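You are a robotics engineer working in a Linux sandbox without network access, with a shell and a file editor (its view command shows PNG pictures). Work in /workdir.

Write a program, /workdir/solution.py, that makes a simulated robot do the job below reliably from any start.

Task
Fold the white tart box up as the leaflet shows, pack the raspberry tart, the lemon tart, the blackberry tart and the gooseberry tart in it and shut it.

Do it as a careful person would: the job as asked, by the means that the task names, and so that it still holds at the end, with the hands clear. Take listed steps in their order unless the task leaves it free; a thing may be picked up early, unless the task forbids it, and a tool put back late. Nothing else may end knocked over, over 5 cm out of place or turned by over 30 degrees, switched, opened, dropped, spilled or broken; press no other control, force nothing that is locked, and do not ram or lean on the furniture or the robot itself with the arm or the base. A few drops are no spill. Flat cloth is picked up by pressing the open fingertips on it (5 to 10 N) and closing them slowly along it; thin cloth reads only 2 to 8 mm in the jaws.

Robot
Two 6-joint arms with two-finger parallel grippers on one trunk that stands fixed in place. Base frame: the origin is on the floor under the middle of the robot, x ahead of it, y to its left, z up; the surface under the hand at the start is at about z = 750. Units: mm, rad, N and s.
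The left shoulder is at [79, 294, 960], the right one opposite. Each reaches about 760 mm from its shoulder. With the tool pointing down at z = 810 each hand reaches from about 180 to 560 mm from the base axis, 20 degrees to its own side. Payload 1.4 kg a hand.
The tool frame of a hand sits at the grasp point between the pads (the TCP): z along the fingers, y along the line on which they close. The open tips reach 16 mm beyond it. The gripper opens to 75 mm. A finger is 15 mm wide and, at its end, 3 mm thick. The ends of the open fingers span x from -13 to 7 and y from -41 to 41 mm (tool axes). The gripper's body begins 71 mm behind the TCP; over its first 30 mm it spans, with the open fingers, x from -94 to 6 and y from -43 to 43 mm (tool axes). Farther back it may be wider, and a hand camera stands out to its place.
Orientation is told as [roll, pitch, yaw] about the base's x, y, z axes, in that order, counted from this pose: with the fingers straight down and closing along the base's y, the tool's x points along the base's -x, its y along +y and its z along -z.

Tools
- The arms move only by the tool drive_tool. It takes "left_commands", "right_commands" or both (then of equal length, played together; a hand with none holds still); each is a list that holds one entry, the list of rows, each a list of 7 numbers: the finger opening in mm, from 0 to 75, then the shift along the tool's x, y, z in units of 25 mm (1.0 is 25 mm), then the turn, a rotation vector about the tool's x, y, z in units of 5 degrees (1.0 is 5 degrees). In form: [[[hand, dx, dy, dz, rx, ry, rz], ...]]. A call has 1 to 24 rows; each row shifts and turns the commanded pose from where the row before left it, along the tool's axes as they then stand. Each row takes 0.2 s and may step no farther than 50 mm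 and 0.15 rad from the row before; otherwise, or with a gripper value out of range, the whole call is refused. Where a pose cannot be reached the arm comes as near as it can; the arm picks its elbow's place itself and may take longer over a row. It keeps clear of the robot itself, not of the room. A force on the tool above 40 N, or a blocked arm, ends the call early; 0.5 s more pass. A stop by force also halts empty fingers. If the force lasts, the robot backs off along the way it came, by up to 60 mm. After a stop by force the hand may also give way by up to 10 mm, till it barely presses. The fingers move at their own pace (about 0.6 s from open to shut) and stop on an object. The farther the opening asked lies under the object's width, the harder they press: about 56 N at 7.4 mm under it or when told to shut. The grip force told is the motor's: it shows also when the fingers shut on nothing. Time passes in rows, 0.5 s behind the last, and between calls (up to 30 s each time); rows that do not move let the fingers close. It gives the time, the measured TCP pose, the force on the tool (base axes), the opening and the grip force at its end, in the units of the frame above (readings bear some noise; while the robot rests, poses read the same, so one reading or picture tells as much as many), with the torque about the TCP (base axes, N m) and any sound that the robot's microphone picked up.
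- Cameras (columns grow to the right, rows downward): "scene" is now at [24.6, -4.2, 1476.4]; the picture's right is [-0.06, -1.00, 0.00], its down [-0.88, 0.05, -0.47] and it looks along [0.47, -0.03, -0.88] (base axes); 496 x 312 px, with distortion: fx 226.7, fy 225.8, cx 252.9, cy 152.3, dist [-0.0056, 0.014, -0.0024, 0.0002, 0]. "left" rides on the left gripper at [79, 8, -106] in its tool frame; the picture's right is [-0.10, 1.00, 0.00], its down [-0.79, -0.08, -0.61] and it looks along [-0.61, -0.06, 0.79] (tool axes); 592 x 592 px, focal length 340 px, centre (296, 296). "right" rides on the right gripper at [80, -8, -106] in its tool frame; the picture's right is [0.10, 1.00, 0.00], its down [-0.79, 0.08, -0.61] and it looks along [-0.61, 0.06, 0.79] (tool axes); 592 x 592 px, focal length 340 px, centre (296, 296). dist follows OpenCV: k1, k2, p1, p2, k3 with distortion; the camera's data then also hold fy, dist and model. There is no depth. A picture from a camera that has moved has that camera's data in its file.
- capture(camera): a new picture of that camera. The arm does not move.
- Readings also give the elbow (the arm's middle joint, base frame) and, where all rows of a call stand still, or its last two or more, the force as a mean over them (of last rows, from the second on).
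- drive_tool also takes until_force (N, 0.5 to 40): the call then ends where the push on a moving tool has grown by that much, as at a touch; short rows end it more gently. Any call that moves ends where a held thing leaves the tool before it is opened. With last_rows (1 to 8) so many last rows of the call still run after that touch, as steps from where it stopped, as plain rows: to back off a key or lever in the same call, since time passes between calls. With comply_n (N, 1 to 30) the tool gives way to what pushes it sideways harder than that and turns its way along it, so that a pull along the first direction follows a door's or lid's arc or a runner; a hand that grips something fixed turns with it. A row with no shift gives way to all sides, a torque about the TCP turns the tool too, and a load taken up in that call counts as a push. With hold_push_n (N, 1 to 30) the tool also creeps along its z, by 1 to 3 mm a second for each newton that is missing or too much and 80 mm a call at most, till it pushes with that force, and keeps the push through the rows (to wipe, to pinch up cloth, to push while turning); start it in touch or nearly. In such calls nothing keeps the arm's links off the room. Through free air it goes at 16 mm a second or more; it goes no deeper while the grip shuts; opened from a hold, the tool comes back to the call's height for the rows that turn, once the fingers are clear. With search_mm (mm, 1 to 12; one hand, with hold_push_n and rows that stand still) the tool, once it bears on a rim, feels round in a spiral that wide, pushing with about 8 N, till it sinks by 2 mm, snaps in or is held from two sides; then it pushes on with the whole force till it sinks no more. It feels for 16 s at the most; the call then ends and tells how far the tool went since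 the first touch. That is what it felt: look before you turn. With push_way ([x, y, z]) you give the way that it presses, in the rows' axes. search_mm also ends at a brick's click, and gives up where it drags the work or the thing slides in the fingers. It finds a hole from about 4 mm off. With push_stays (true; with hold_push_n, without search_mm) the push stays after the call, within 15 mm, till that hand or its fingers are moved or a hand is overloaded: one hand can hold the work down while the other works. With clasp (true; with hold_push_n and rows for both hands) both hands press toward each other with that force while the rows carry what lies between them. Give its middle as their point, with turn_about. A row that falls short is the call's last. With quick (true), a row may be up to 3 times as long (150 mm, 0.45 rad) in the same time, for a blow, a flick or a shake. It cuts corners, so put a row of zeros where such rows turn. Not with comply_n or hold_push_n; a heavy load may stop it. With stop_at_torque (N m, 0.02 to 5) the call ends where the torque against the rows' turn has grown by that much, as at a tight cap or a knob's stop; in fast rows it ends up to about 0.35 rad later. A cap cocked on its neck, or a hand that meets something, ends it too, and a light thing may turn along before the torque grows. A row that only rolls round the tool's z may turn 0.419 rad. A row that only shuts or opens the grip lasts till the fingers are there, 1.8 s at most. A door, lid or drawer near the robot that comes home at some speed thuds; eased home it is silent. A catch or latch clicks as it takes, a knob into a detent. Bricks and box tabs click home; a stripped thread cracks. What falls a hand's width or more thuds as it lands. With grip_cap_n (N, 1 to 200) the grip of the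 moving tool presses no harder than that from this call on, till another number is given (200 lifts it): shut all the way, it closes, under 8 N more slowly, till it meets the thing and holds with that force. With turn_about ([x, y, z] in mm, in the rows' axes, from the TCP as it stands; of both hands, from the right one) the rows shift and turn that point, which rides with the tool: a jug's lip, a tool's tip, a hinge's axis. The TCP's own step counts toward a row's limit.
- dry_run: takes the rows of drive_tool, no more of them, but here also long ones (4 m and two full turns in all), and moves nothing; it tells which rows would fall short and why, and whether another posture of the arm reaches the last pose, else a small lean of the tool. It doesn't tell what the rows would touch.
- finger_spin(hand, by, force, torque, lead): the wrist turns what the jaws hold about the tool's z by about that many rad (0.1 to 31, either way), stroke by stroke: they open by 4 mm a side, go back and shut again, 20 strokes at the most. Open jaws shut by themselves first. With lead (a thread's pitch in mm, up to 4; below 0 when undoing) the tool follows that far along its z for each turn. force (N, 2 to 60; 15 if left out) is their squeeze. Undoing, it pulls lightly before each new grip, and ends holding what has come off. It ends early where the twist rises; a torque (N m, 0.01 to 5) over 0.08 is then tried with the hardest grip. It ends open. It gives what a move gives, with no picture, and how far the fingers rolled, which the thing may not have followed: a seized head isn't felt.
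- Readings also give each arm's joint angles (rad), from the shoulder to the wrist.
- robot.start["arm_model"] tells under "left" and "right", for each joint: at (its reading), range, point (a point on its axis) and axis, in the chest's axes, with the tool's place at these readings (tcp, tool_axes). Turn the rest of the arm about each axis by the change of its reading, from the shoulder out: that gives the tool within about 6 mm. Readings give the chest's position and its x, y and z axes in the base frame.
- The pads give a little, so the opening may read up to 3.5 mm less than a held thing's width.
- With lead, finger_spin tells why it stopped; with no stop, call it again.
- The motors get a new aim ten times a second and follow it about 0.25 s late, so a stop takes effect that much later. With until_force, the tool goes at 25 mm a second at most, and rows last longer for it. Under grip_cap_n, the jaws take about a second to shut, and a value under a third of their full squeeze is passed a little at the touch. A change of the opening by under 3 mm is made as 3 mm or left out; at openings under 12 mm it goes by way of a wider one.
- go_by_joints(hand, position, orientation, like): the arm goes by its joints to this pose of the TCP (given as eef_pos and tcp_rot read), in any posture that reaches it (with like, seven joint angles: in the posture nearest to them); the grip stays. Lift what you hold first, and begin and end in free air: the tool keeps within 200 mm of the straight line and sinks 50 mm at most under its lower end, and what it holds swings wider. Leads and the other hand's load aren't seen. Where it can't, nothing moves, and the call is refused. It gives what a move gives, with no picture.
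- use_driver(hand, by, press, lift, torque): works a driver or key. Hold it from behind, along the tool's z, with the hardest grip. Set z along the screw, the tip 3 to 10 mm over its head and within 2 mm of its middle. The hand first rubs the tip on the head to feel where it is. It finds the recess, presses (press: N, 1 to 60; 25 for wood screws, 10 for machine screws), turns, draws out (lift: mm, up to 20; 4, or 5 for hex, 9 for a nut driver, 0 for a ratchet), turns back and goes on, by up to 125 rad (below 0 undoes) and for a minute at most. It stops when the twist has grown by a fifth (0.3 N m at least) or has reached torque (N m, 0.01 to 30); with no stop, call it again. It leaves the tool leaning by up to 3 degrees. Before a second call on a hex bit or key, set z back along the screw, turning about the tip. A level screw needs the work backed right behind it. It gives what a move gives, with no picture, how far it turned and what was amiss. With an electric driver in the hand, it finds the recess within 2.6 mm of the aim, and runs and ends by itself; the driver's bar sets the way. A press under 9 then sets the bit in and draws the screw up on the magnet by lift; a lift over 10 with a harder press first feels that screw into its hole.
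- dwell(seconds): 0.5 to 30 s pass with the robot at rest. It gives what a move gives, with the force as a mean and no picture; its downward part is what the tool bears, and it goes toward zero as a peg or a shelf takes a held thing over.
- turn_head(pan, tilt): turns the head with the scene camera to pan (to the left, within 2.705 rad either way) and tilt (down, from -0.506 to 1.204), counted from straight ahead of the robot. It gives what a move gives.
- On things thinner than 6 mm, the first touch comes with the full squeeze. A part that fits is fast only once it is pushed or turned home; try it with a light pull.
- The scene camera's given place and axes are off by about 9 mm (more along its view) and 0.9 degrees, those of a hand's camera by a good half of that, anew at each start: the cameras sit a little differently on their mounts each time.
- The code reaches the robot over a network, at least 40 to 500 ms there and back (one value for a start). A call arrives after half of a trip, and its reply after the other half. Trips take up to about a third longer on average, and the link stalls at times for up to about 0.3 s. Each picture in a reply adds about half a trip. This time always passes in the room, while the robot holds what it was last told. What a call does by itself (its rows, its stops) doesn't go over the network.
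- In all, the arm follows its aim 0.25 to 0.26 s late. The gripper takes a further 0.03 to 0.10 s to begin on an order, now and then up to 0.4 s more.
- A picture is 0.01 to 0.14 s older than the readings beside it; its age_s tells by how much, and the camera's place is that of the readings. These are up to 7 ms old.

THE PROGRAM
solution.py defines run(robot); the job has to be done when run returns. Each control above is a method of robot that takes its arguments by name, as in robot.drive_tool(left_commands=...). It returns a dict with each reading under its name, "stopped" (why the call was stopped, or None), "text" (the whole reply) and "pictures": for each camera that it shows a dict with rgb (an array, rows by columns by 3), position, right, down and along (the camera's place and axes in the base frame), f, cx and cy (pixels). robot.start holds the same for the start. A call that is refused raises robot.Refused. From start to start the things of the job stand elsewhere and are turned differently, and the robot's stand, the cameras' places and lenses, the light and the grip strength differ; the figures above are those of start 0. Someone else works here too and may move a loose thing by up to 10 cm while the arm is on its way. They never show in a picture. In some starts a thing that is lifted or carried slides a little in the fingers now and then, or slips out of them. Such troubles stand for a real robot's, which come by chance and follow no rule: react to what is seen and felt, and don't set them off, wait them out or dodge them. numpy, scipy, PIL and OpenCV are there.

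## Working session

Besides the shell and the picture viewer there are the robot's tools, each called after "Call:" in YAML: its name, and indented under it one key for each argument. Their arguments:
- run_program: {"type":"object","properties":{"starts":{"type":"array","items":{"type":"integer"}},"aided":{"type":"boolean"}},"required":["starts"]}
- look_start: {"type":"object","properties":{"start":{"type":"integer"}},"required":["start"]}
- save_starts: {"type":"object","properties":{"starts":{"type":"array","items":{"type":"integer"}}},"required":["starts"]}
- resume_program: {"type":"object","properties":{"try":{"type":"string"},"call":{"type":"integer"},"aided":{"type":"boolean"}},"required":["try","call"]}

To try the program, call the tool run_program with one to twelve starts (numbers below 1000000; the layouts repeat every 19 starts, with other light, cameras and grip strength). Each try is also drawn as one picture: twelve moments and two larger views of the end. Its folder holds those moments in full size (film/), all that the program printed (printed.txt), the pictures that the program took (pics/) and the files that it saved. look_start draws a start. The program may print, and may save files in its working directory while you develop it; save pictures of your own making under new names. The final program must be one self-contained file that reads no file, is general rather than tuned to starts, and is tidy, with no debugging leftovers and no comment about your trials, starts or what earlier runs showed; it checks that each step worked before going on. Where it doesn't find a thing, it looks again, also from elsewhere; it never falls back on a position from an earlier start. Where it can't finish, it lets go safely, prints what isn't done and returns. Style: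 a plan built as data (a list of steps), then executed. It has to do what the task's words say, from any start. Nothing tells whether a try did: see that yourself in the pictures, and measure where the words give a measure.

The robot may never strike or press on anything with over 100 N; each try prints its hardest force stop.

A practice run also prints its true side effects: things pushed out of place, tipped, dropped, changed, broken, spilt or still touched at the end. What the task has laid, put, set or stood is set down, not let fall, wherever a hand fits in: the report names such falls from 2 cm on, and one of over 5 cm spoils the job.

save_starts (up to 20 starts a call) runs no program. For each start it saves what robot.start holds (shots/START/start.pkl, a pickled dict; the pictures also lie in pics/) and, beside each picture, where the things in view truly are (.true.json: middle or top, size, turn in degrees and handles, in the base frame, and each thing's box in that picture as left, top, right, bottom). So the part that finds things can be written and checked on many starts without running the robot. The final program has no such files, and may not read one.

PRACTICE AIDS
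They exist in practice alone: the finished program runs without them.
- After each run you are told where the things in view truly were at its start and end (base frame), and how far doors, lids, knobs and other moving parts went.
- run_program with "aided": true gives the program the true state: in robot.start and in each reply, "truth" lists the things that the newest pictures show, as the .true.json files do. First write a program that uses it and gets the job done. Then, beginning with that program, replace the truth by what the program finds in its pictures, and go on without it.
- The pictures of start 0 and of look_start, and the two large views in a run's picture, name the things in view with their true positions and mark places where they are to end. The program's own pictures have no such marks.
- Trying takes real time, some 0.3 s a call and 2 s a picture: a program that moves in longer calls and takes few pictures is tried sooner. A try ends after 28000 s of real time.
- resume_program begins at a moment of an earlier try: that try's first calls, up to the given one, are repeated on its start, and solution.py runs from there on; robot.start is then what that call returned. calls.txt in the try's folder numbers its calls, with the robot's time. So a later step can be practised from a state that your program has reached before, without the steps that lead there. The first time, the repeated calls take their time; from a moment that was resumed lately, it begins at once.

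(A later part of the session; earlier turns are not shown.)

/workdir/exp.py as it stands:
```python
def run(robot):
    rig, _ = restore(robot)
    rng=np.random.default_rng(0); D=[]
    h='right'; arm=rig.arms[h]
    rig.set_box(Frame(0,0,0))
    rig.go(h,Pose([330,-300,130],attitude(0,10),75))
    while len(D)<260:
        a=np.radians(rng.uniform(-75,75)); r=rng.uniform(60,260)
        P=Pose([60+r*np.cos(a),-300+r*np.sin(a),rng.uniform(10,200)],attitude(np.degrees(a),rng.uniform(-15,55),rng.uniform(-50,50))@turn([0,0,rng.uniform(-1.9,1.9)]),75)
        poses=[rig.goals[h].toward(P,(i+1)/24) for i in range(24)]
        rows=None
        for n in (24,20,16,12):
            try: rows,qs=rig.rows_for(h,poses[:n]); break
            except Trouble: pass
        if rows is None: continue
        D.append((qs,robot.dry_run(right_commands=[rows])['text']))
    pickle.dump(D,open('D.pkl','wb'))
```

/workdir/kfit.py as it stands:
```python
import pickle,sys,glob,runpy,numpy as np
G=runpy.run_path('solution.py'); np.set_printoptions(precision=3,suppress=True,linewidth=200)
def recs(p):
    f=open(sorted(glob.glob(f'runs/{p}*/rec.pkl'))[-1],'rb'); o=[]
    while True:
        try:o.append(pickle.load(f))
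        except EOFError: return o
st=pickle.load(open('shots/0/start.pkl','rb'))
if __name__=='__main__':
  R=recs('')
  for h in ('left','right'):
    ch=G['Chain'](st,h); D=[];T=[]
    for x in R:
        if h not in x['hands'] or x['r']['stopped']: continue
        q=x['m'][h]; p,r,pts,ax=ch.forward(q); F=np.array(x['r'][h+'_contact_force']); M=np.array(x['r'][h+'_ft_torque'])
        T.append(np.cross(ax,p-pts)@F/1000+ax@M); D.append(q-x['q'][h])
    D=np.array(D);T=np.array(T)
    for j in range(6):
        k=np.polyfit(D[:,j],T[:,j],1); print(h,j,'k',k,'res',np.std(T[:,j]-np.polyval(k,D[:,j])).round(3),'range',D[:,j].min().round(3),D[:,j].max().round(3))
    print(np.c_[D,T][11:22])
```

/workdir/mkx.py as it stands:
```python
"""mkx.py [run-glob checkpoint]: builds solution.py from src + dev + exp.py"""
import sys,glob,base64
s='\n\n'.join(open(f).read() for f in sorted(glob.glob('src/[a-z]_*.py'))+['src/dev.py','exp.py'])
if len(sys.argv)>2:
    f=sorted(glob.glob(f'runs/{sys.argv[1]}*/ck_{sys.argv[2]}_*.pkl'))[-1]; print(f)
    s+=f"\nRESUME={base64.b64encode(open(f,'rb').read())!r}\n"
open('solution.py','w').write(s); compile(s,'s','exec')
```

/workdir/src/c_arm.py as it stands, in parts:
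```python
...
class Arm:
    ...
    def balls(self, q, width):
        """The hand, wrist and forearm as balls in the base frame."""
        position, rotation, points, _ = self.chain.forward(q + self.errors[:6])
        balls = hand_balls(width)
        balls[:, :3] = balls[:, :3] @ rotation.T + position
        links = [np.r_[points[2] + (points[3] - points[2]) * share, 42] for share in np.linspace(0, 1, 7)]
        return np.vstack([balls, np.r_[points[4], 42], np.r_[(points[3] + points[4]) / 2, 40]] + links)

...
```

Call:
resume_program:
  try: "007_start0"
  call: 28
  aided: true

```text
start 0: the program ran to its end; ended at 63 s after 261 calls; force stops 0; side effects: none; picture: runs/024_start0/film.png
truly, at the start (base frame, mm): white tart box middle [444.0, -156.0, 751.0], turned 166.0 degrees; raspberry tart middle [341.0, 183.0, 763.0], turned -32.0 degrees; white tart box inside top [444.0, -158.0, 753.0], turned 166.0 degrees; lemon tart middle [415.0, 138.0, 763.0], turned -32.0 degrees; blackberry tart middle [386.0, 256.0, 763.0], turned -32.0 degrees; gooseberry tart middle [460.0, 211.0, 763.0], turned -32.0 degrees; white tart box right side middle [336.0, -129.0, 751.0], turned to 0.0 degrees (shut 90.0, open 0.0); small baking sheet middle [401.0, 197.0, 755.0], turned -32.0 degrees; white tart box right front ear middle [365.0, -16.0, 751.0], turned to -0.0 degrees (shut 90.0, open 0.0); white tart box right back ear middle [309.0, -242.0, 751.0], turned to 0.0 degrees (shut 90.0, open 0.0); white tart box front wall middle [472.0, -44.0, 751.0], turned to -0.0 degrees (shut 90.0, open 0.0); white tart box wall top middle [479.0, -17.0, 751.0], turned to -0.0 degrees (shut 90.0, open 0.0); white tart box inner wall middle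 [486.0, 10.0, 751.0], turned to 0.0 degrees (shut 90.0, open 0.0); white tart box back wall middle [416.0, -269.0, 751.0], turned to -0.0 degrees (shut 90.0, open 0.0); white tart box left side middle [552.0, -183.0, 751.0], turned to 0.0 degrees (shut 90.0, open 0.0); white tart box left front ear middle [580.0, -69.0, 751.0], turned to -0.0 degrees (shut 90.0, open 0.0)
truly, at the end (base frame, mm): white tart box middle [444.0, -156.0, 751.0], turned 166.0 degrees; raspberry tart middle [341.0, 183.0, 763.0], turned -32.0 degrees; white tart box inside top [444.0, -158.0, 753.0], turned 166.0 degrees; lemon tart middle [415.0, 138.0, 763.0], turned -32.0 degrees; blackberry tart middle [386.0, 256.0, 763.0], turned -32.0 degrees; gooseberry tart middle [460.0, 211.0, 763.0], turned -32.0 degrees; white tart box right back ear middle [309.0, -242.0, 751.0], turned to 0.0 degrees (shut 90.0, open 0.0); white tart box right lid wing middle [290.0, -356.0, 751.0], turned to 0.0 degrees (shut 90.0, open 0.0); white tart box back wall middle [416.0, -269.0, 751.0], turned to -0.0 degrees (shut 90.0, open 0.0); white tart box lid middle [389.0, -377.0, 751.0], turned to 0.0 degrees (shut 90.0, open 0.0); white tart box right side middle [336.0, -129.0, 751.0], turned to 0.0 degrees (shut 90.0, open 0.0); white tart box left lid wing middle [487.0, -405.0, 751.0], turned to 0.0 degrees (shut 90.0, open 0.0); white tart box left back ear middle [524.0, -296.0, 751.0], turned to 0.0 degrees (shut 90.0, open 0.0); white tart box lid flap middle [363.0, -480.0, 751.0], turned to 0.0 degrees (shut 90.0, open 0.0); white tart box left side middle [552.0, -183.0, 751.0], turned to 0.0 degrees (shut 90.0, open 0.0); white tart box right front ear middle [365.0, -16.0, 751.0],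 turned to -0.0 degrees (shut 90.0, open 0.0)
truly, parts that move: white tart box right side turns from 90 (shut) to 0 (open) degrees: 0 at the start, 0 to 0 on the way, 0 at the end; white tart box right front ear turns from 90 (shut) to 0 (open) degrees: -0 at the start, -0 to -0 on the way, -0 at the end; white tart box right back ear turns from 90 (shut) to 0 (open) degrees: 0 at the start, 0 to 0 on the way, 0 at the end; white tart box front wall turns from 90 (shut) to 0 (open) degrees: -0 at the start, -0 to -0 on the way, -0 at the end; white tart box wall top turns from 90 (shut) to 0 (open) degrees: -0 at the start, -0 to -0 on the way, -0 at the end; white tart box inner wall turns from 90 (shut) to 0 (open) degrees: 0 at the start, 0 to 0 on the way, 0 at the end; white tart box back wall turns from 90 (shut) to 0 (open) degrees: -0 at the start, -0 to -0 on the way, -0 at the end; white tart box left side turns from 90 (shut) to 0 (open) degrees: 0 at the start, 0 to 0 on the way, 0 at the end
```

```bash
cd /workdir && python3 - <<'E'
import pickle,glob,re,collections
D=pickle.load(open(sorted(glob.glob('runs/*/D.pkl'))[-1],'rb'))
c=collections.Counter(re.sub(r'[-\d.]+','N',d[1])[:260] for d in D)
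for k,v in c.most_common(6): print(v,k)
print(D[0][1][:900])
E
```

```text
133 every row is in reach
10 right hand would fall short: row N, N, N, N (row N: the arm would meet the robot's body; short by N mm and N rad; no clear posture reaches the last pose from here)
10 right hand would fall short: row N (row N: the arm would meet the robot's body; short by N mm and N rad; no clear posture reaches the last pose from here; it does with the tool turned by [N, N, N] rad about the base axes)
8 right hand would fall short: row N, N, N, N, N (row N: the arm would meet the robot's body; short by N mm and N rad; no clear posture reaches the last pose from here)
8 right hand would fall short: row N, N, N, N, N, N, N (row N: the arm would meet the robot's body; short by N mm and N rad; no clear posture reaches the last pose from here)
8 right hand would fall short: row N, N, N, N, N, N, N, N (row N: the arm would meet the robot's body; short by N mm and N rad; no clear posture reaches the last pose from here)
right hand would fall short: row 21, 22, 23, 24 (row 21: the arm would meet the robot's body; short by 8.0 mm and 0.07 rad; no clear posture reaches the last pose from here)
```

```bash
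cd /workdir && cat > k5.py <<'E'
from kfit import *
import re
from scipy.optimize import minimize
D=pickle.load(open(sorted(glob.glob('runs/024*/D.pkl'))[-1],'rb'))
arm=G['Arm'](st,'right'); OK=[];BAD=[]
for qs,t in D:
    m=re.search(r"\(row (\d+): ([^;]*);",t)
    if not m: OK.append(qs[-1]); continue
    k=int(m.group(1))-1
    if k>0: OK.append(qs[k-1])
    if 'body' in m.group(2): BAD.append(qs[k])
    else: print(m.group(2))
def B(q): return arm.balls(q,75)[:-7]
OKB=np.array([B(q) for q in OK]); BB=np.array([B(q) for q in BAD])
def gaps(b,x):
    X,Y,Z,R=b[...,0],b[...,1],b[...,2],b[...,3]
    g1=np.hypot(np.maximum(X-x[0],0),np.maximum(Z-x[1],0))-R
    g2=np.hypot(np.maximum(np.hypot(X-60,Y+300)-x[2],0),np.maximum(Z-x[3],0))-R
    return np.minimum(g1,g2).min(-1)
from scipy.optimize import differential_evolution as de
r=de(lambda x:(np.maximum(22-gaps(OKB,x),0)**1.5).sum()+(np.maximum(gaps(BB,x)-22,0)**1.5).sum(),[(60,200),(700,930),(20,90),(900,1150)],seed=0,maxiter=60)
print(r.x,r.fun); print(np.sort(gaps(OKB,r.x))[:12].round(),np.sort(gaps(BB,r.x))[-22:].round())
i=np.argsort(gaps(BB,r.x))[-8:]; print(np.array(BAD)[i])
E
python3 k5.py
```

```text
[145.791 835.39   39.826 989.395] 2162.345765174993
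[-19. -12.  -8.   5.   5.   5.   6.   7.   8.   9.  11.  12.] [27. 27. 27. 27. 27. 27. 28. 28. 28. 29. 29. 30. 30. 30. 30. 30. 31. 31. 31. 33. 37. 42.]
[[ 0.715 -0.228  2.486  0.718  1.833  0.189]
 [-0.546 -0.75   2.666  0.981  1.229 -1.083]
 [-0.163 -0.474  2.634  0.515  1.751  0.24 ]
 [ 0.261 -0.664  2.932  0.249  1.325  0.483]
 [ 0.204 -0.546  2.675  0.485  1.787  0.3  ]
 [-0.156 -0.503  2.608  0.512  2.018  0.124]
 [ 0.682 -0.76   2.88   0.331  1.951  0.564]
 [ 0.289 -0.387  2.335  1.319  1.885  0.199]]
```

```bash
cd /workdir && ls && wc -l src/*.py exp*.py mkx.py fake.py
```

```text
core.py
errfit.py
exp.py
exp_law.py
fake.py
fitall.py
fits.pkl
k2.py
k3.py
k4.py
k5.py
kfit.py
last.py
lg
lib0.py
lib1.py
mk.sh
mkx.py
mont.py
pics
runs
shots
solution.py
src
start0
t1.py
v
vis.py
  107 src/a_base.py
  168 src/b_vision.py
  102 src/c_arm.py
  143 src/d_rig.py
   79 src/dev.py
   17 exp.py
   50 exp_law.py
    7 mkx.py
   32 fake.py
  705 total
```

```bash
cd /workdir && cat src/a_base.py src/c_arm.py
```

```text
import cv2
import numpy as np
from scipy.ndimage import map_coordinates
from scipy.optimize import least_squares
from scipy.spatial.transform import Rotation

HANDS = ("left", "right")
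TABLE = 750.0
CARD = 3.0
DOWN = np.diag([-1.0, 1.0, -1.0])
TIP = np.array([1.0, 0.0, 16.0])
EX, EY, EZ = np.eye(3)


class Trouble(Exception):
    """A step that cannot be finished."""


def turn(vector):
    """The rotation matrix of a rotation vector."""
    x, y, z = vector
    angle = np.sqrt(x * x + y * y + z * z)
    if angle < 1e-9:
        return np.eye(3)
    k = np.array([[0, -z, y], [z, 0, -x], [-y, x, 0]]) / angle
    return np.eye(3) + np.sin(angle) * k + (1 - np.cos(angle)) * k @ k


def about(axis, degrees):
    return turn(np.asarray(axis, float) * np.radians(degrees))


def rotvec(matrix):
    return Rotation.from_matrix(matrix).as_rotvec()


def orthonormal(matrix):
    u, _, vt = np.linalg.svd(matrix)
    return u @ vt


def read_pose(reply, hand):
    rotation = Rotation.from_euler("xyz", reply[hand + "_tcp_rot"]).as_matrix() @ DOWN
    return np.array(reply[hand + "_eef_pos"], float), rotation


class Chain:
    """The kinematics of one arm as its motors read it."""

    JOINTS = [0, 1, 3, 4, 5, 6]
    # The give of each joint in rad per N m: in its motor, which the readings show, and behind it, which they don't.
    GIVE = np.array([1 / 300] * 3 + [1 / 11] * 3)
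    HIDDEN_GIVE = np.array([0.0012, 0.0012, 0.0016, 0.0065, 0.0065, 0.0065])

    def __init__(self, start, hand):
        model = start["arm_model"][hand]
        axes, origin = np.array(start["chest axes"]).T, np.array(start["chest position"])
        self.at = np.array(model["at"])[self.JOINTS]
        self.limits = np.array(model["range"])[self.JOINTS]
        self.points = np.array(model["point"])[self.JOINTS] @ axes.T + origin
        self.axes = np.array(model["axis"])[self.JOINTS] @ axes.T
        self.axes /= np.linalg.norm(self.axes, axis=1)[:, None]
        self.tcp = axes @ np.array(model["tcp"]) + origin
        self.tool = orthonormal(axes @ np.array(model["tool_axes"]).T)

    def forward(self, q):
        """TCP position and rotation, and each joint's point and axis."""
        rotation, shift = np.eye(3), np.zeros(3)
        points, axes = np.empty((6, 3)), np.empty((6, 3))
        for i in range(6):
            points[i], axes[i] = rotation @ self.points[i] + shift, rotation @ self.axes[i]
            rotation = rotation @ turn(self.axes[i] * (q[i] - self.at[i]))
            shift = points[i] - rotation @ self.points[i]
        return rotation @ self.tcp + shift, rotation @ self.tool, points, axes

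    def inverse(self, position, rotation, q):
        """The joint angles near q for a TCP pose, or None."""
        q = np.array(q, float)
        for _ in range(25):
            p, r, points, axes = self.forward(q)
            miss = np.r_[(position - p) / 200, rotvec(rotation @ r.T)]
            if np.abs(miss).max() < 2e-4:
                return q
            jac = np.r_[np.cross(axes, p - points).T / 200, axes.T]
            step = np.linalg.solve(jac.T @ jac + 1e-4 * np.eye(6), jac.T @ miss)
            q += step * min(1.0, 0.5 / np.abs(step).max())
            q[2] = max(q[2], 0.3)
        return None

    def room(self, q):
        """How far the joints are from their nearest stop, or from the stretched elbow."""
        return min((q - self.limits[:, 0]).min(), (self.limits[:, 1] - q).min(), q[2] - 0.4)

    def effort(self, q, push):
        """The joints' torques with which the finger tips push with this force."""
        position, rotation, points, axes = self.forward(q)
        return np.cross(axes, position + rotation @ TIP - points) @ push / 1000

    def weight(self, q):
        """The torque of the links' weight on each joint."""
        _, rotation, points, axes = self.forward(q)
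        centres = [(points[1] + points[2]) / 2, (points[2] + points[3]) / 2, points[4], points[5] + rotation[:, 2] * 45]
        torque = np.zeros(6)
        for centre, mass, last in zip(centres, (1.5, 1.0, 0.8, 0.75), (2, 3, 4, 6)):
            arm = centre - points[:last]
            torque[:last] += mass * 9.81e-3 * (arm[:, 0] * axes[:last, 1] - arm[:, 1] * axes[:last, 0])
        return torque
def hand_balls(width):
    """The hand as balls (x, y, z, radius) in the tool frame."""
    finger = [(1, 1, 12, 4), (-3, 2, 0, 7), (-1, 4, -16, 7), (-16, 4, -14, 8), (-2, 6, -34, 9), (-22, 7, -32, 10),
              (-38, 7, -36, 9), (-3, 10, -54, 10), (-28, 10, -54, 12), (-56, 10, -54, 11), (-84, 10, -60, 11)]
    balls = [(x, side * (y + width / 2), z, r) for x, y, z, r in finger for side in (-1, 1)]
    balls += [(x, y, -80, 17) for x in (-10, -44, -78) for y in (-28, 0, 28)]
    balls += [(-44, 0, z, 31) for z in (-112, -140, -168)] + [(79, 0, -112, 21), (45, 0, -120, 9), (15, 0, -122, 9)]
    return np.array(balls, float)


def gap_between(a, b):
    """The least distance between two sets of balls."""
    return (np.linalg.norm(a[:, None, :3] - b[None, :, :3], axis=2) - a[:, None, 3] - b[None, :, 3]).min()


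class Arm:
    """One arm: its command, and the errors between what its motors read and where it truly is."""

    # Joint offsets, sag of three joints per N m, turn and shift of the camera on its mount.
    PRIOR = np.r_[np.zeros(6), 0.0012, 0.0016, 0.0065, np.zeros(6)]
    SPREAD = np.r_[np.full(6, 0.035), 0.0007, 0.0007, 0.002, np.full(3, 0.007), np.full(3, 4.0)]
    TIP_CORNER = np.array([5.9, 1.7, 15.7])

    def __init__(self, start, hand):
        self.hand, self.chain = hand, Chain(start, hand)
        self.errors = self.PRIOR.copy()
        self.command = read_pose(start, hand)
        self.q = self.joints(start)
        view = View(start["pictures"][hand])
        position, rotation = self.command
        self.mount = rotation.T @ (view.position - position), rotation.T @ view.rotation
        self.sightings, self.touches, self.tips = [], [], None

    def joints(self, reply):
        q = np.array(reply[self.hand + "_joint angles"])[Chain.JOINTS]
        exact = self.chain.inverse(*read_pose(reply, self.hand), q)
        return q if exact is None else exact

    def bend(self, weight, errors):
        return errors[:6] + np.r_[0, errors[6:9], 0, 0] * weight

    def true_pose(self, q, errors=None, weight=None):
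        errors = self.errors if errors is None else errors
        weight = self.chain.weight(q) if weight is None else weight
        return self.chain.forward(q + self.bend(weight, errors))[:2]

    def camera_on(self, pose, errors=None):
        errors = self.errors if errors is None else errors
        return pose[0] + pose[1] @ (self.mount[0] + errors[12:]), pose[1] @ self.mount[1] @ turn(errors[9:12])

    def solve(self, position, rotation, q):
        """The motor angles that truly put the TCP at this pose, or None."""
        bend = self.bend(self.chain.weight(q), self.errors)
        true = self.chain.inverse(position, rotation, q + bend)
        return None if true is None else true - self.bend(self.chain.weight(true - bend), self.errors)

    def balls(self, q, width):
        """The hand, wrist and forearm as balls in the base frame."""
        position, rotation, points, _ = self.chain.forward(q + self.errors[:6])
        balls = hand_balls(width)
        balls[:, :3] = balls[:, :3] @ rotation.T + position
        links = [np.r_[points[2] + (points[3] - points[2]) * share, 42] for share in np.linspace(0, 1, 7)]
        return np.vstack([balls, np.r_[points[4], 42], np.r_[(points[3] + points[4]) / 2, 40]] + links)

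    def misfits(self, errors, box):
        """Everything that was seen and felt against the model, in standard deviations."""
        parts = [(errors - self.PRIOR) / self.SPREAD]
        for q, weight, position, rotation, whiten in self.sightings:
            p, r = self.camera_on(self.true_pose(q, errors, weight), errors)
            parts.append(whiten @ np.r_[rotvec((box.rotation @ rotation).T @ r), box.local(p) - position])
        for q, weight, corner, z in self.touches:
            p, r = self.true_pose(q, errors, weight)
            parts.append([((p + r @ corner)[2] - z) / 0.7])
        if self.tips is not None:
            view, pixels, width = self.tips
            corners = np.array([self.TIP_CORNER * [1, side, 1] + [0, side * width / 2, 0] for side in (-1, 1)])
            parts.append((view.project(corners, self.camera_on((np.zeros(3), np.eye(3)), errors)) - pixels).ravel() / 1.0)
        return np.concatenate(parts)

    def add_sighting(self, q, fit, box):
        position, rotation, covariance, _ = fit
        to_box = np.eye(6)
        to_box[3:, 3:] = box.rotation.T
        covariance = to_box @ covariance @ to_box.T + np.diag([0.003 ** 2] * 3 + [0.8 ** 2] * 3)
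        whiten = np.linalg.inv(np.linalg.cholesky(covariance))
        self.sightings.append((q, self.chain.weight(q), box.local(position), box.rotation.T @ rotation, whiten))


def calibrate(arms, box, guess):
    """Fits both arms' errors and the blank's place to all sightings; gives the blank's frame."""
    spread = np.array([10.0, 10.0, 0.03])

    def misfits(x):
        frame = Frame(*x[30:])
        return np.concatenate([arm.misfits(x[15 * i:15 * i + 15], frame) for i, arm in enumerate(arms)]
                              + [(x[30:] - guess.values) / spread])

    x = np.concatenate([arm.errors for arm in arms] + [box.values])
    x = least_squares(misfits, x, x_scale=np.r_[Arm.SPREAD, Arm.SPREAD, spread], loss="soft_l1", f_scale=2.0, max_nfev=12).x
    for i, arm in enumerate(arms):
        arm.errors = x[15 * i:15 * i + 15]
    return Frame(*x[30:])
```

```bash
cd /workdir && cat src/d_rig.py src/dev.py mkx.py
```

```text
def attitude(yaw, lean=0.0, tilt=0.0):
    """A hand's rotation in the box frame, in degrees.

    At yaw 0 the fingers close along Y and the camera is on the -X side. Lean swings the finger tips away
    from the camera's side; tilt swings them toward the tool's +y.
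    """
    return about(EZ, yaw) @ about(EY, -lean) @ about(EX, tilt) @ DOWN


class Pose:
    """The middle of the finger tips, the hand's rotation, its opening and the force that it pushes with."""

    def __init__(self, tip, rotation, width=0.0, push=(0, 0, 0)):
        self.tip, self.rotation, self.width, self.push = np.array(tip, float), rotation, float(width), np.array(push, float)

    def but(self, tip=None, rotation=None, width=None, push=None, shift=(0, 0, 0)):
        return Pose((self.tip if tip is None else np.array(tip, float)) + shift, self.rotation if rotation is None else rotation,
                    self.width if width is None else width, self.push if push is None else push)

    def toward(self, other, share):
        return Pose(self.tip + (other.tip - self.tip) * share, self.rotation @ turn(rotvec(self.rotation.T @ other.rotation) * share),
                    self.width + (other.width - self.width) * share, self.push + (other.push - self.push) * share)


class Rig:
    """Moves the finger tips to true poses in the box frame."""

    def __init__(self, robot):
        self.robot, self.reply = robot, robot.start
        self.arms = {hand: Arm(robot.start, hand) for hand in HANDS}
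        self.box = Frame(400, 0, 0)
        self.trim = {hand: np.zeros(3) for hand in HANDS}
        self.goals = {hand: Pose(EZ, DOWN) for hand in HANDS}
        self.goals = {hand: self.where(hand) for hand in HANDS}

    def set_box(self, box):
        """Takes a new estimate of the box's frame; the hands stay where they are."""
        change = box.rotation.T @ self.box.rotation
        for hand, goal in self.goals.items():
            self.goals[hand] = Pose(box.local(self.box.world(goal.tip)), change @ goal.rotation, goal.width, change @ goal.push)
            self.trim[hand] = change @ self.trim[hand]
        self.box = box

    def joints(self, hand):
        """The joints' angles, less what the hand's push has bent them by."""
        arm = self.arms[hand]
        q = arm.joints(self.reply)
        return q - arm.chain.effort(q, self.box.rotation @ self.goals[hand].push) * Chain.HIDDEN_GIVE

    def where(self, hand):
        """The pose that the hand has got to."""
        arm = self.arms[hand]
        position, rotation = arm.true_pose(self.joints(hand))
        return Pose(self.box.local(position + rotation @ TIP), self.box.rotation.T @ rotation, self.reply[hand + "_width"])

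    def force(self, hand):
        return np.array(self.reply[hand + "_contact_force"]) @ self.box.rotation

    def joints_for(self, hand, pose, q, trim=np.zeros(3)):
        rotation = self.box.rotation @ pose.rotation
        return self.arms[hand].solve(self.box.world(pose.tip + trim) - rotation @ TIP, rotation, q)

    def fill(self, start, poses, speed, spin):
        """The poses with so many more between them that no row is longer than speed (mm) or spin (degrees)."""
        rows = []
        for pose in poses:
            length = max((np.linalg.norm(pose.tip - start.tip) + np.linalg.norm(pose.push - start.push)) / speed,
                         np.degrees(np.linalg.norm(rotvec(start.rotation.T @ pose.rotation))) / spin,
                         np.linalg.norm(pose.push - start.push) / 4)
            count = max(1, int(np.ceil(length - 1e-3)))
            rows += [start.toward(pose, (i + 1) / count) for i in range(count)]
            start = pose
        return rows

    def rows_for(self, hand, poses):
        """The rows of drive_tool for these poses, and the joints' commands after each."""
        arm = self.arms[hand]
        (position, rotation), q, rows, angles = arm.command, arm.q, [], []
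        for pose in poses:
            q = self.joints_for(hand, pose, q, self.trim[hand])
            command = None if q is None else q + arm.chain.effort(q, self.box.rotation @ pose.push) * (Chain.GIVE + Chain.HIDDEN_GIVE)
            if q is None or arm.chain.room(command) < 0.035:
                raise Trouble(f"the {hand} hand cannot reach {np.round(pose.tip)} of the box")
            p, r = arm.chain.forward(command)[:2]
            row = np.r_[np.clip(pose.width, 0, 75), rotation.T @ (p - position) / 25, rotvec(rotation.T @ r) / np.radians(5)]
            rows.append([float(value) for value in row])
            angles.append(command)
            position, rotation = p, r
        return rows, angles

    def move(self, paths, speed=35.0, spin=6.5, rest=0, **options):
        """Takes each hand through its list of poses; says whether no stop came in between."""
        poses = {hand: self.fill(self.goals[hand], path, speed, spin) for hand, path in paths.items()}
        count = max(map(len, poses.values())) + rest
        poses = {hand: path + path[-1:] * (count - len(path)) for hand, path in poses.items()}
        planned = {hand: self.rows_for(hand, path) for hand, path in poses.items()}
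        for first in range(0, count, 24):
            last = min(first + 24, count)
            commands = {hand + "_commands": [rows[first:last]] for hand, (rows, _) in planned.items()}
            self.reply = self.robot.drive_tool(**commands, **options)
            short = [hand for hand in paths if f"{hand} hand out of reach" in self.reply["text"]]
            for hand, (rows, angles) in planned.items():
                arm = self.arms[hand]
                arm.q, self.goals[hand] = angles[last - 1], poses[hand][last - 1]
                arm.command = arm.chain.forward(arm.q)[:2]
                if self.reply["stopped"] or hand in short:
                    self.take_over(hand)
            self.after(list(paths))
            if short:
                raise Trouble(f"the {short[0]} arm is in the robot's own way")
            if self.reply["stopped"]:
                return False
        return True

    def take_over(self, hand):
        """Goes on from where the hand is, after a call that was cut short."""
        arm = self.arms[hand]
        arm.q, arm.command, self.trim[hand] = arm.joints(self.reply), read_pose(self.reply, hand), np.zeros(3)
        self.goals[hand] = self.goals[hand].but(push=np.zeros(3))
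        self.goals[hand] = self.where(hand).but(width=self.goals[hand].width)

    def after(self, hands):
        pass

    def go(self, hand, *path, **options):
        return self.move({hand: list(path)}, **options)

    def settle(self, hand, within=1.0, rounds=3, axes=(1, 1, 1)):
        """Shifts the command until the tips rest at their goal despite the joints' friction."""
        for _ in range(rounds):
            miss = (self.goals[hand].tip - self.where(hand).tip) * axes
            if np.linalg.norm(miss) < within:
                return
            self.trim[hand] = np.clip(self.trim[hand] + 0.7 * miss, -12, 12)
            self.go(hand, self.goals[hand])

    def look(self, camera):
        """A new picture; a hand's camera is put where the calibration has it."""
        view = View(self.robot.capture(camera=camera)["pictures"][camera])
        if camera in HANDS:
            arm = self.arms[camera]
            view.position, view.rotation = arm.camera_on(arm.true_pose(self.joints(camera)))
        return view
import pickle
BOTH = True
np.set_printoptions(linewidth=200, suppress=True, precision=1)
SHORT = {'right side': 'NS', 'left side': 'FS', 'right front ear': 'NFe', 'left front ear': 'FFe', 'right back ear': 'NBe', 'left back ear': 'FBe',
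         'front wall': 'FW', 'wall top': 'WT', 'inner wall': 'IW', 'back wall': 'BW', 'lid': 'LID', 'right lid wing': 'NW', 'left lid wing': 'FWg', 'lid flap': 'FL'}
def say(*a):
    with open('log.txt', 'a') as f: print(*a, file=f)
def tbox(r):
    t = [t for t in r.get('truth', []) if t['name'] == 'white tart box']
    return t[0] if t else None
def angles(r):
    return {SHORT[t['name'][15:]]: t['now'] for t in r.get('truth', []) if 'now' in t and t['name'][15:] in SHORT}
class Spy:
    def __init__(s, robot): s.r = robot; s.n = 0; s.start = robot.start; s.Refused = robot.Refused; s.last = robot.start
    def __getattr__(s, k):
        f = getattr(s.r, k)
        def g(*a, **kw):
            s.n += 1; s.last = f(*a, **kw); return s.last
        return g
def dev_after(self, hands):
    r = self.reply; b = tbox(r)
    with open('rec.pkl', 'ab') as f: pickle.dump(dict(n=self.robot.n, hands=hands, r={k: v for k, v in r.items() if k != 'pictures'}, q={h: a.q for h, a in self.arms.items()}, m={h: a.joints(r) for h, a in self.arms.items()}), f)
    o = f"#{self.robot.n}"
    for h in HANDS:
        g, w = self.goals[h], self.where(h)
        if h not in hands and (w.tip[2] > 60 or not BOTH): continue
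        o += f" {h[0]} g{g.tip.round(0).astype(int).tolist()} e{(w.tip-g.tip).round(1).tolist()} w{w.width:.0f} F{self.force(h).round(0).astype(int).tolist()} r{np.degrees(rotvec(w.rotation@g.rotation.T)).round(0).astype(int).tolist()} M{(np.array(r[h+'_ft_torque'])@self.box.rotation*100).round().astype(int).tolist()} G{r[h+'_gripper_force']:.0f}".replace(', ', ',')
    if b: o += f" B{int(b['centre'][0])},{int(b['centre'][1])},{int(b['centre'][2])},{int((b['yaw']) % 360 - 180)}" + (f" tilt{b['tilt']}" if b['tilt'] else '')
    o += ' ' + ' '.join(f"{k}{v:.0f}" for k, v in sorted(angles(r).items()) if abs(v) >= 1)
    snd = [l for l in r['text'].split('\n') if not l.startswith(('stops so far', 't:', 'left_', 'right_', 'chest', 'head pan', 'left joints allow', 'right joints allow', 'stopped'))]
    say(o, r['stopped'] or '', *snd)
Rig.after = dev_after
def dev_calibrate(rig, n=6):
    b = tbox(rig.robot.start); guess = Frame(b['centre'][0], b['centre'][1], np.radians(b['yaw'] - 180)); rig.set_box(guess)
    park = {h: Pose(rig.box.local([230, 400 * s, 930]), rig.box.rotation.T @ attitude(0), 75) for h, s in (('left', 1), ('right', -1))}
    rig.park = park
    rig.move({h: [park[h]] for h in HANDS}); rig.look('scene')
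    rng = np.random.default_rng(1)
    for h in HANDS[::-1]:
        arm = rig.arms[h]; pics = []
        while len(pics) < n:
            T = np.array([rng.uniform(-60, 60), rng.uniform(-150, 60) if h == 'right' else rng.uniform(0, 120), 0])
            W = rig.box.world(T) - arm.chain.points[0]; az = np.degrees(np.arctan2(W[1], W[0]) - rig.box.values[2])
            R = attitude(az, rng.uniform(0, 25)) @ DOWN @ attitude(np.linspace(-80, 80, n)[len(pics)], rng.uniform(-10, 15), rng.uniform(-20, 20))
            tip = T - R @ np.array([-0.3, 0, 0.95]) * rng.uniform(190, 300) - R @ np.array([79, 0, -122])
            if tip[2] < 40 or tip[0] > 90: continue
            try: rig.rows_for(h, rig.fill(rig.goals[h], [Pose(tip, R, 75)], 35, 7))
            except Trouble: continue
            rig.go(h, Pose(tip, R, 75)); v = rig.look(h); pics.append(v.rgb)
            f = fit_camera(v, rig.box.world(BLANK_EDGES[0]), BLANK_EDGES[1] @ rig.box.rotation.T, 0.12)
            if f and f[3] > 0.7: arm.add_sighting(arm.joints(rig.reply), f, rig.box)
        arm.tips = v, find_finger_tips(pics), rig.reply[h + '_width']
        rig.go(h, park[h])
    rig.set_box(calibrate(list(rig.arms.values()), rig.box, guess))
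    for h in HANDS: rig.goals[h] = rig.where(h)
    checkpoint(rig, 'cal')
import base64, io
RESUME = None
class _P(pickle.Pickler):
    def persistent_id(s, o): return 'spy' if isinstance(o, Spy) else None
    def reducer_override(s, o):
        if isinstance(o, type) and o.__name__ in globals() and globals()[o.__name__] is o and o.__module__ == __name__:
            return eval, (f"__import__('builtins').DEVG['{o.__name__}']",)
        return NotImplemented
import builtins; builtins.DEVG = globals()
def checkpoint(rig, name, extra=None):
    reply = rig.reply; rig.reply = {k: v for k, v in reply.items() if k != 'pictures'}
    for a in rig.arms.values():
        if a.tips is not None: a.tips[0].rgb = None
    f = io.BytesIO(); _P(f).dump((rig, rig.robot.n, extra)); rig.reply = reply
    open(f'ck_{name}_{rig.robot.n}.pkl', 'wb').write(f.getvalue()); say('== checkpoint', name, rig.robot.n)
def restore(robot):
    spy = Spy(robot)
    class U(pickle.Unpickler):
        def persistent_load(s, pid): return spy
    rig, spy.n, extra = U(io.BytesIO(base64.b64decode(RESUME))).load()
    if not hasattr(rig, 'goals'):
        rig.trim = {h: np.zeros(3) for h in HANDS}; rig.goals = {h: Pose(EZ, DOWN) for h in HANDS}; rig.goals = {h: rig.where(h) for h in HANDS}; rig.park = {h: Pose(*p, 75) for h, p in rig.park.items()}
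    return rig, extra
"""mkx.py [run-glob checkpoint]: builds solution.py from src + dev + exp.py"""
import sys,glob,base64
s='\n\n'.join(open(f).read() for f in sorted(glob.glob('src/[a-z]_*.py'))+['src/dev.py','exp.py'])
if len(sys.argv)>2:
    f=sorted(glob.glob(f'runs/{sys.argv[1]}*/ck_{sys.argv[2]}_*.pkl'))[-1]; print(f)
    s+=f"\nRESUME={base64.b64encode(open(f,'rb').read())!r}\n"
open('solution.py','w').write(s); compile(s,'s','exec')
```

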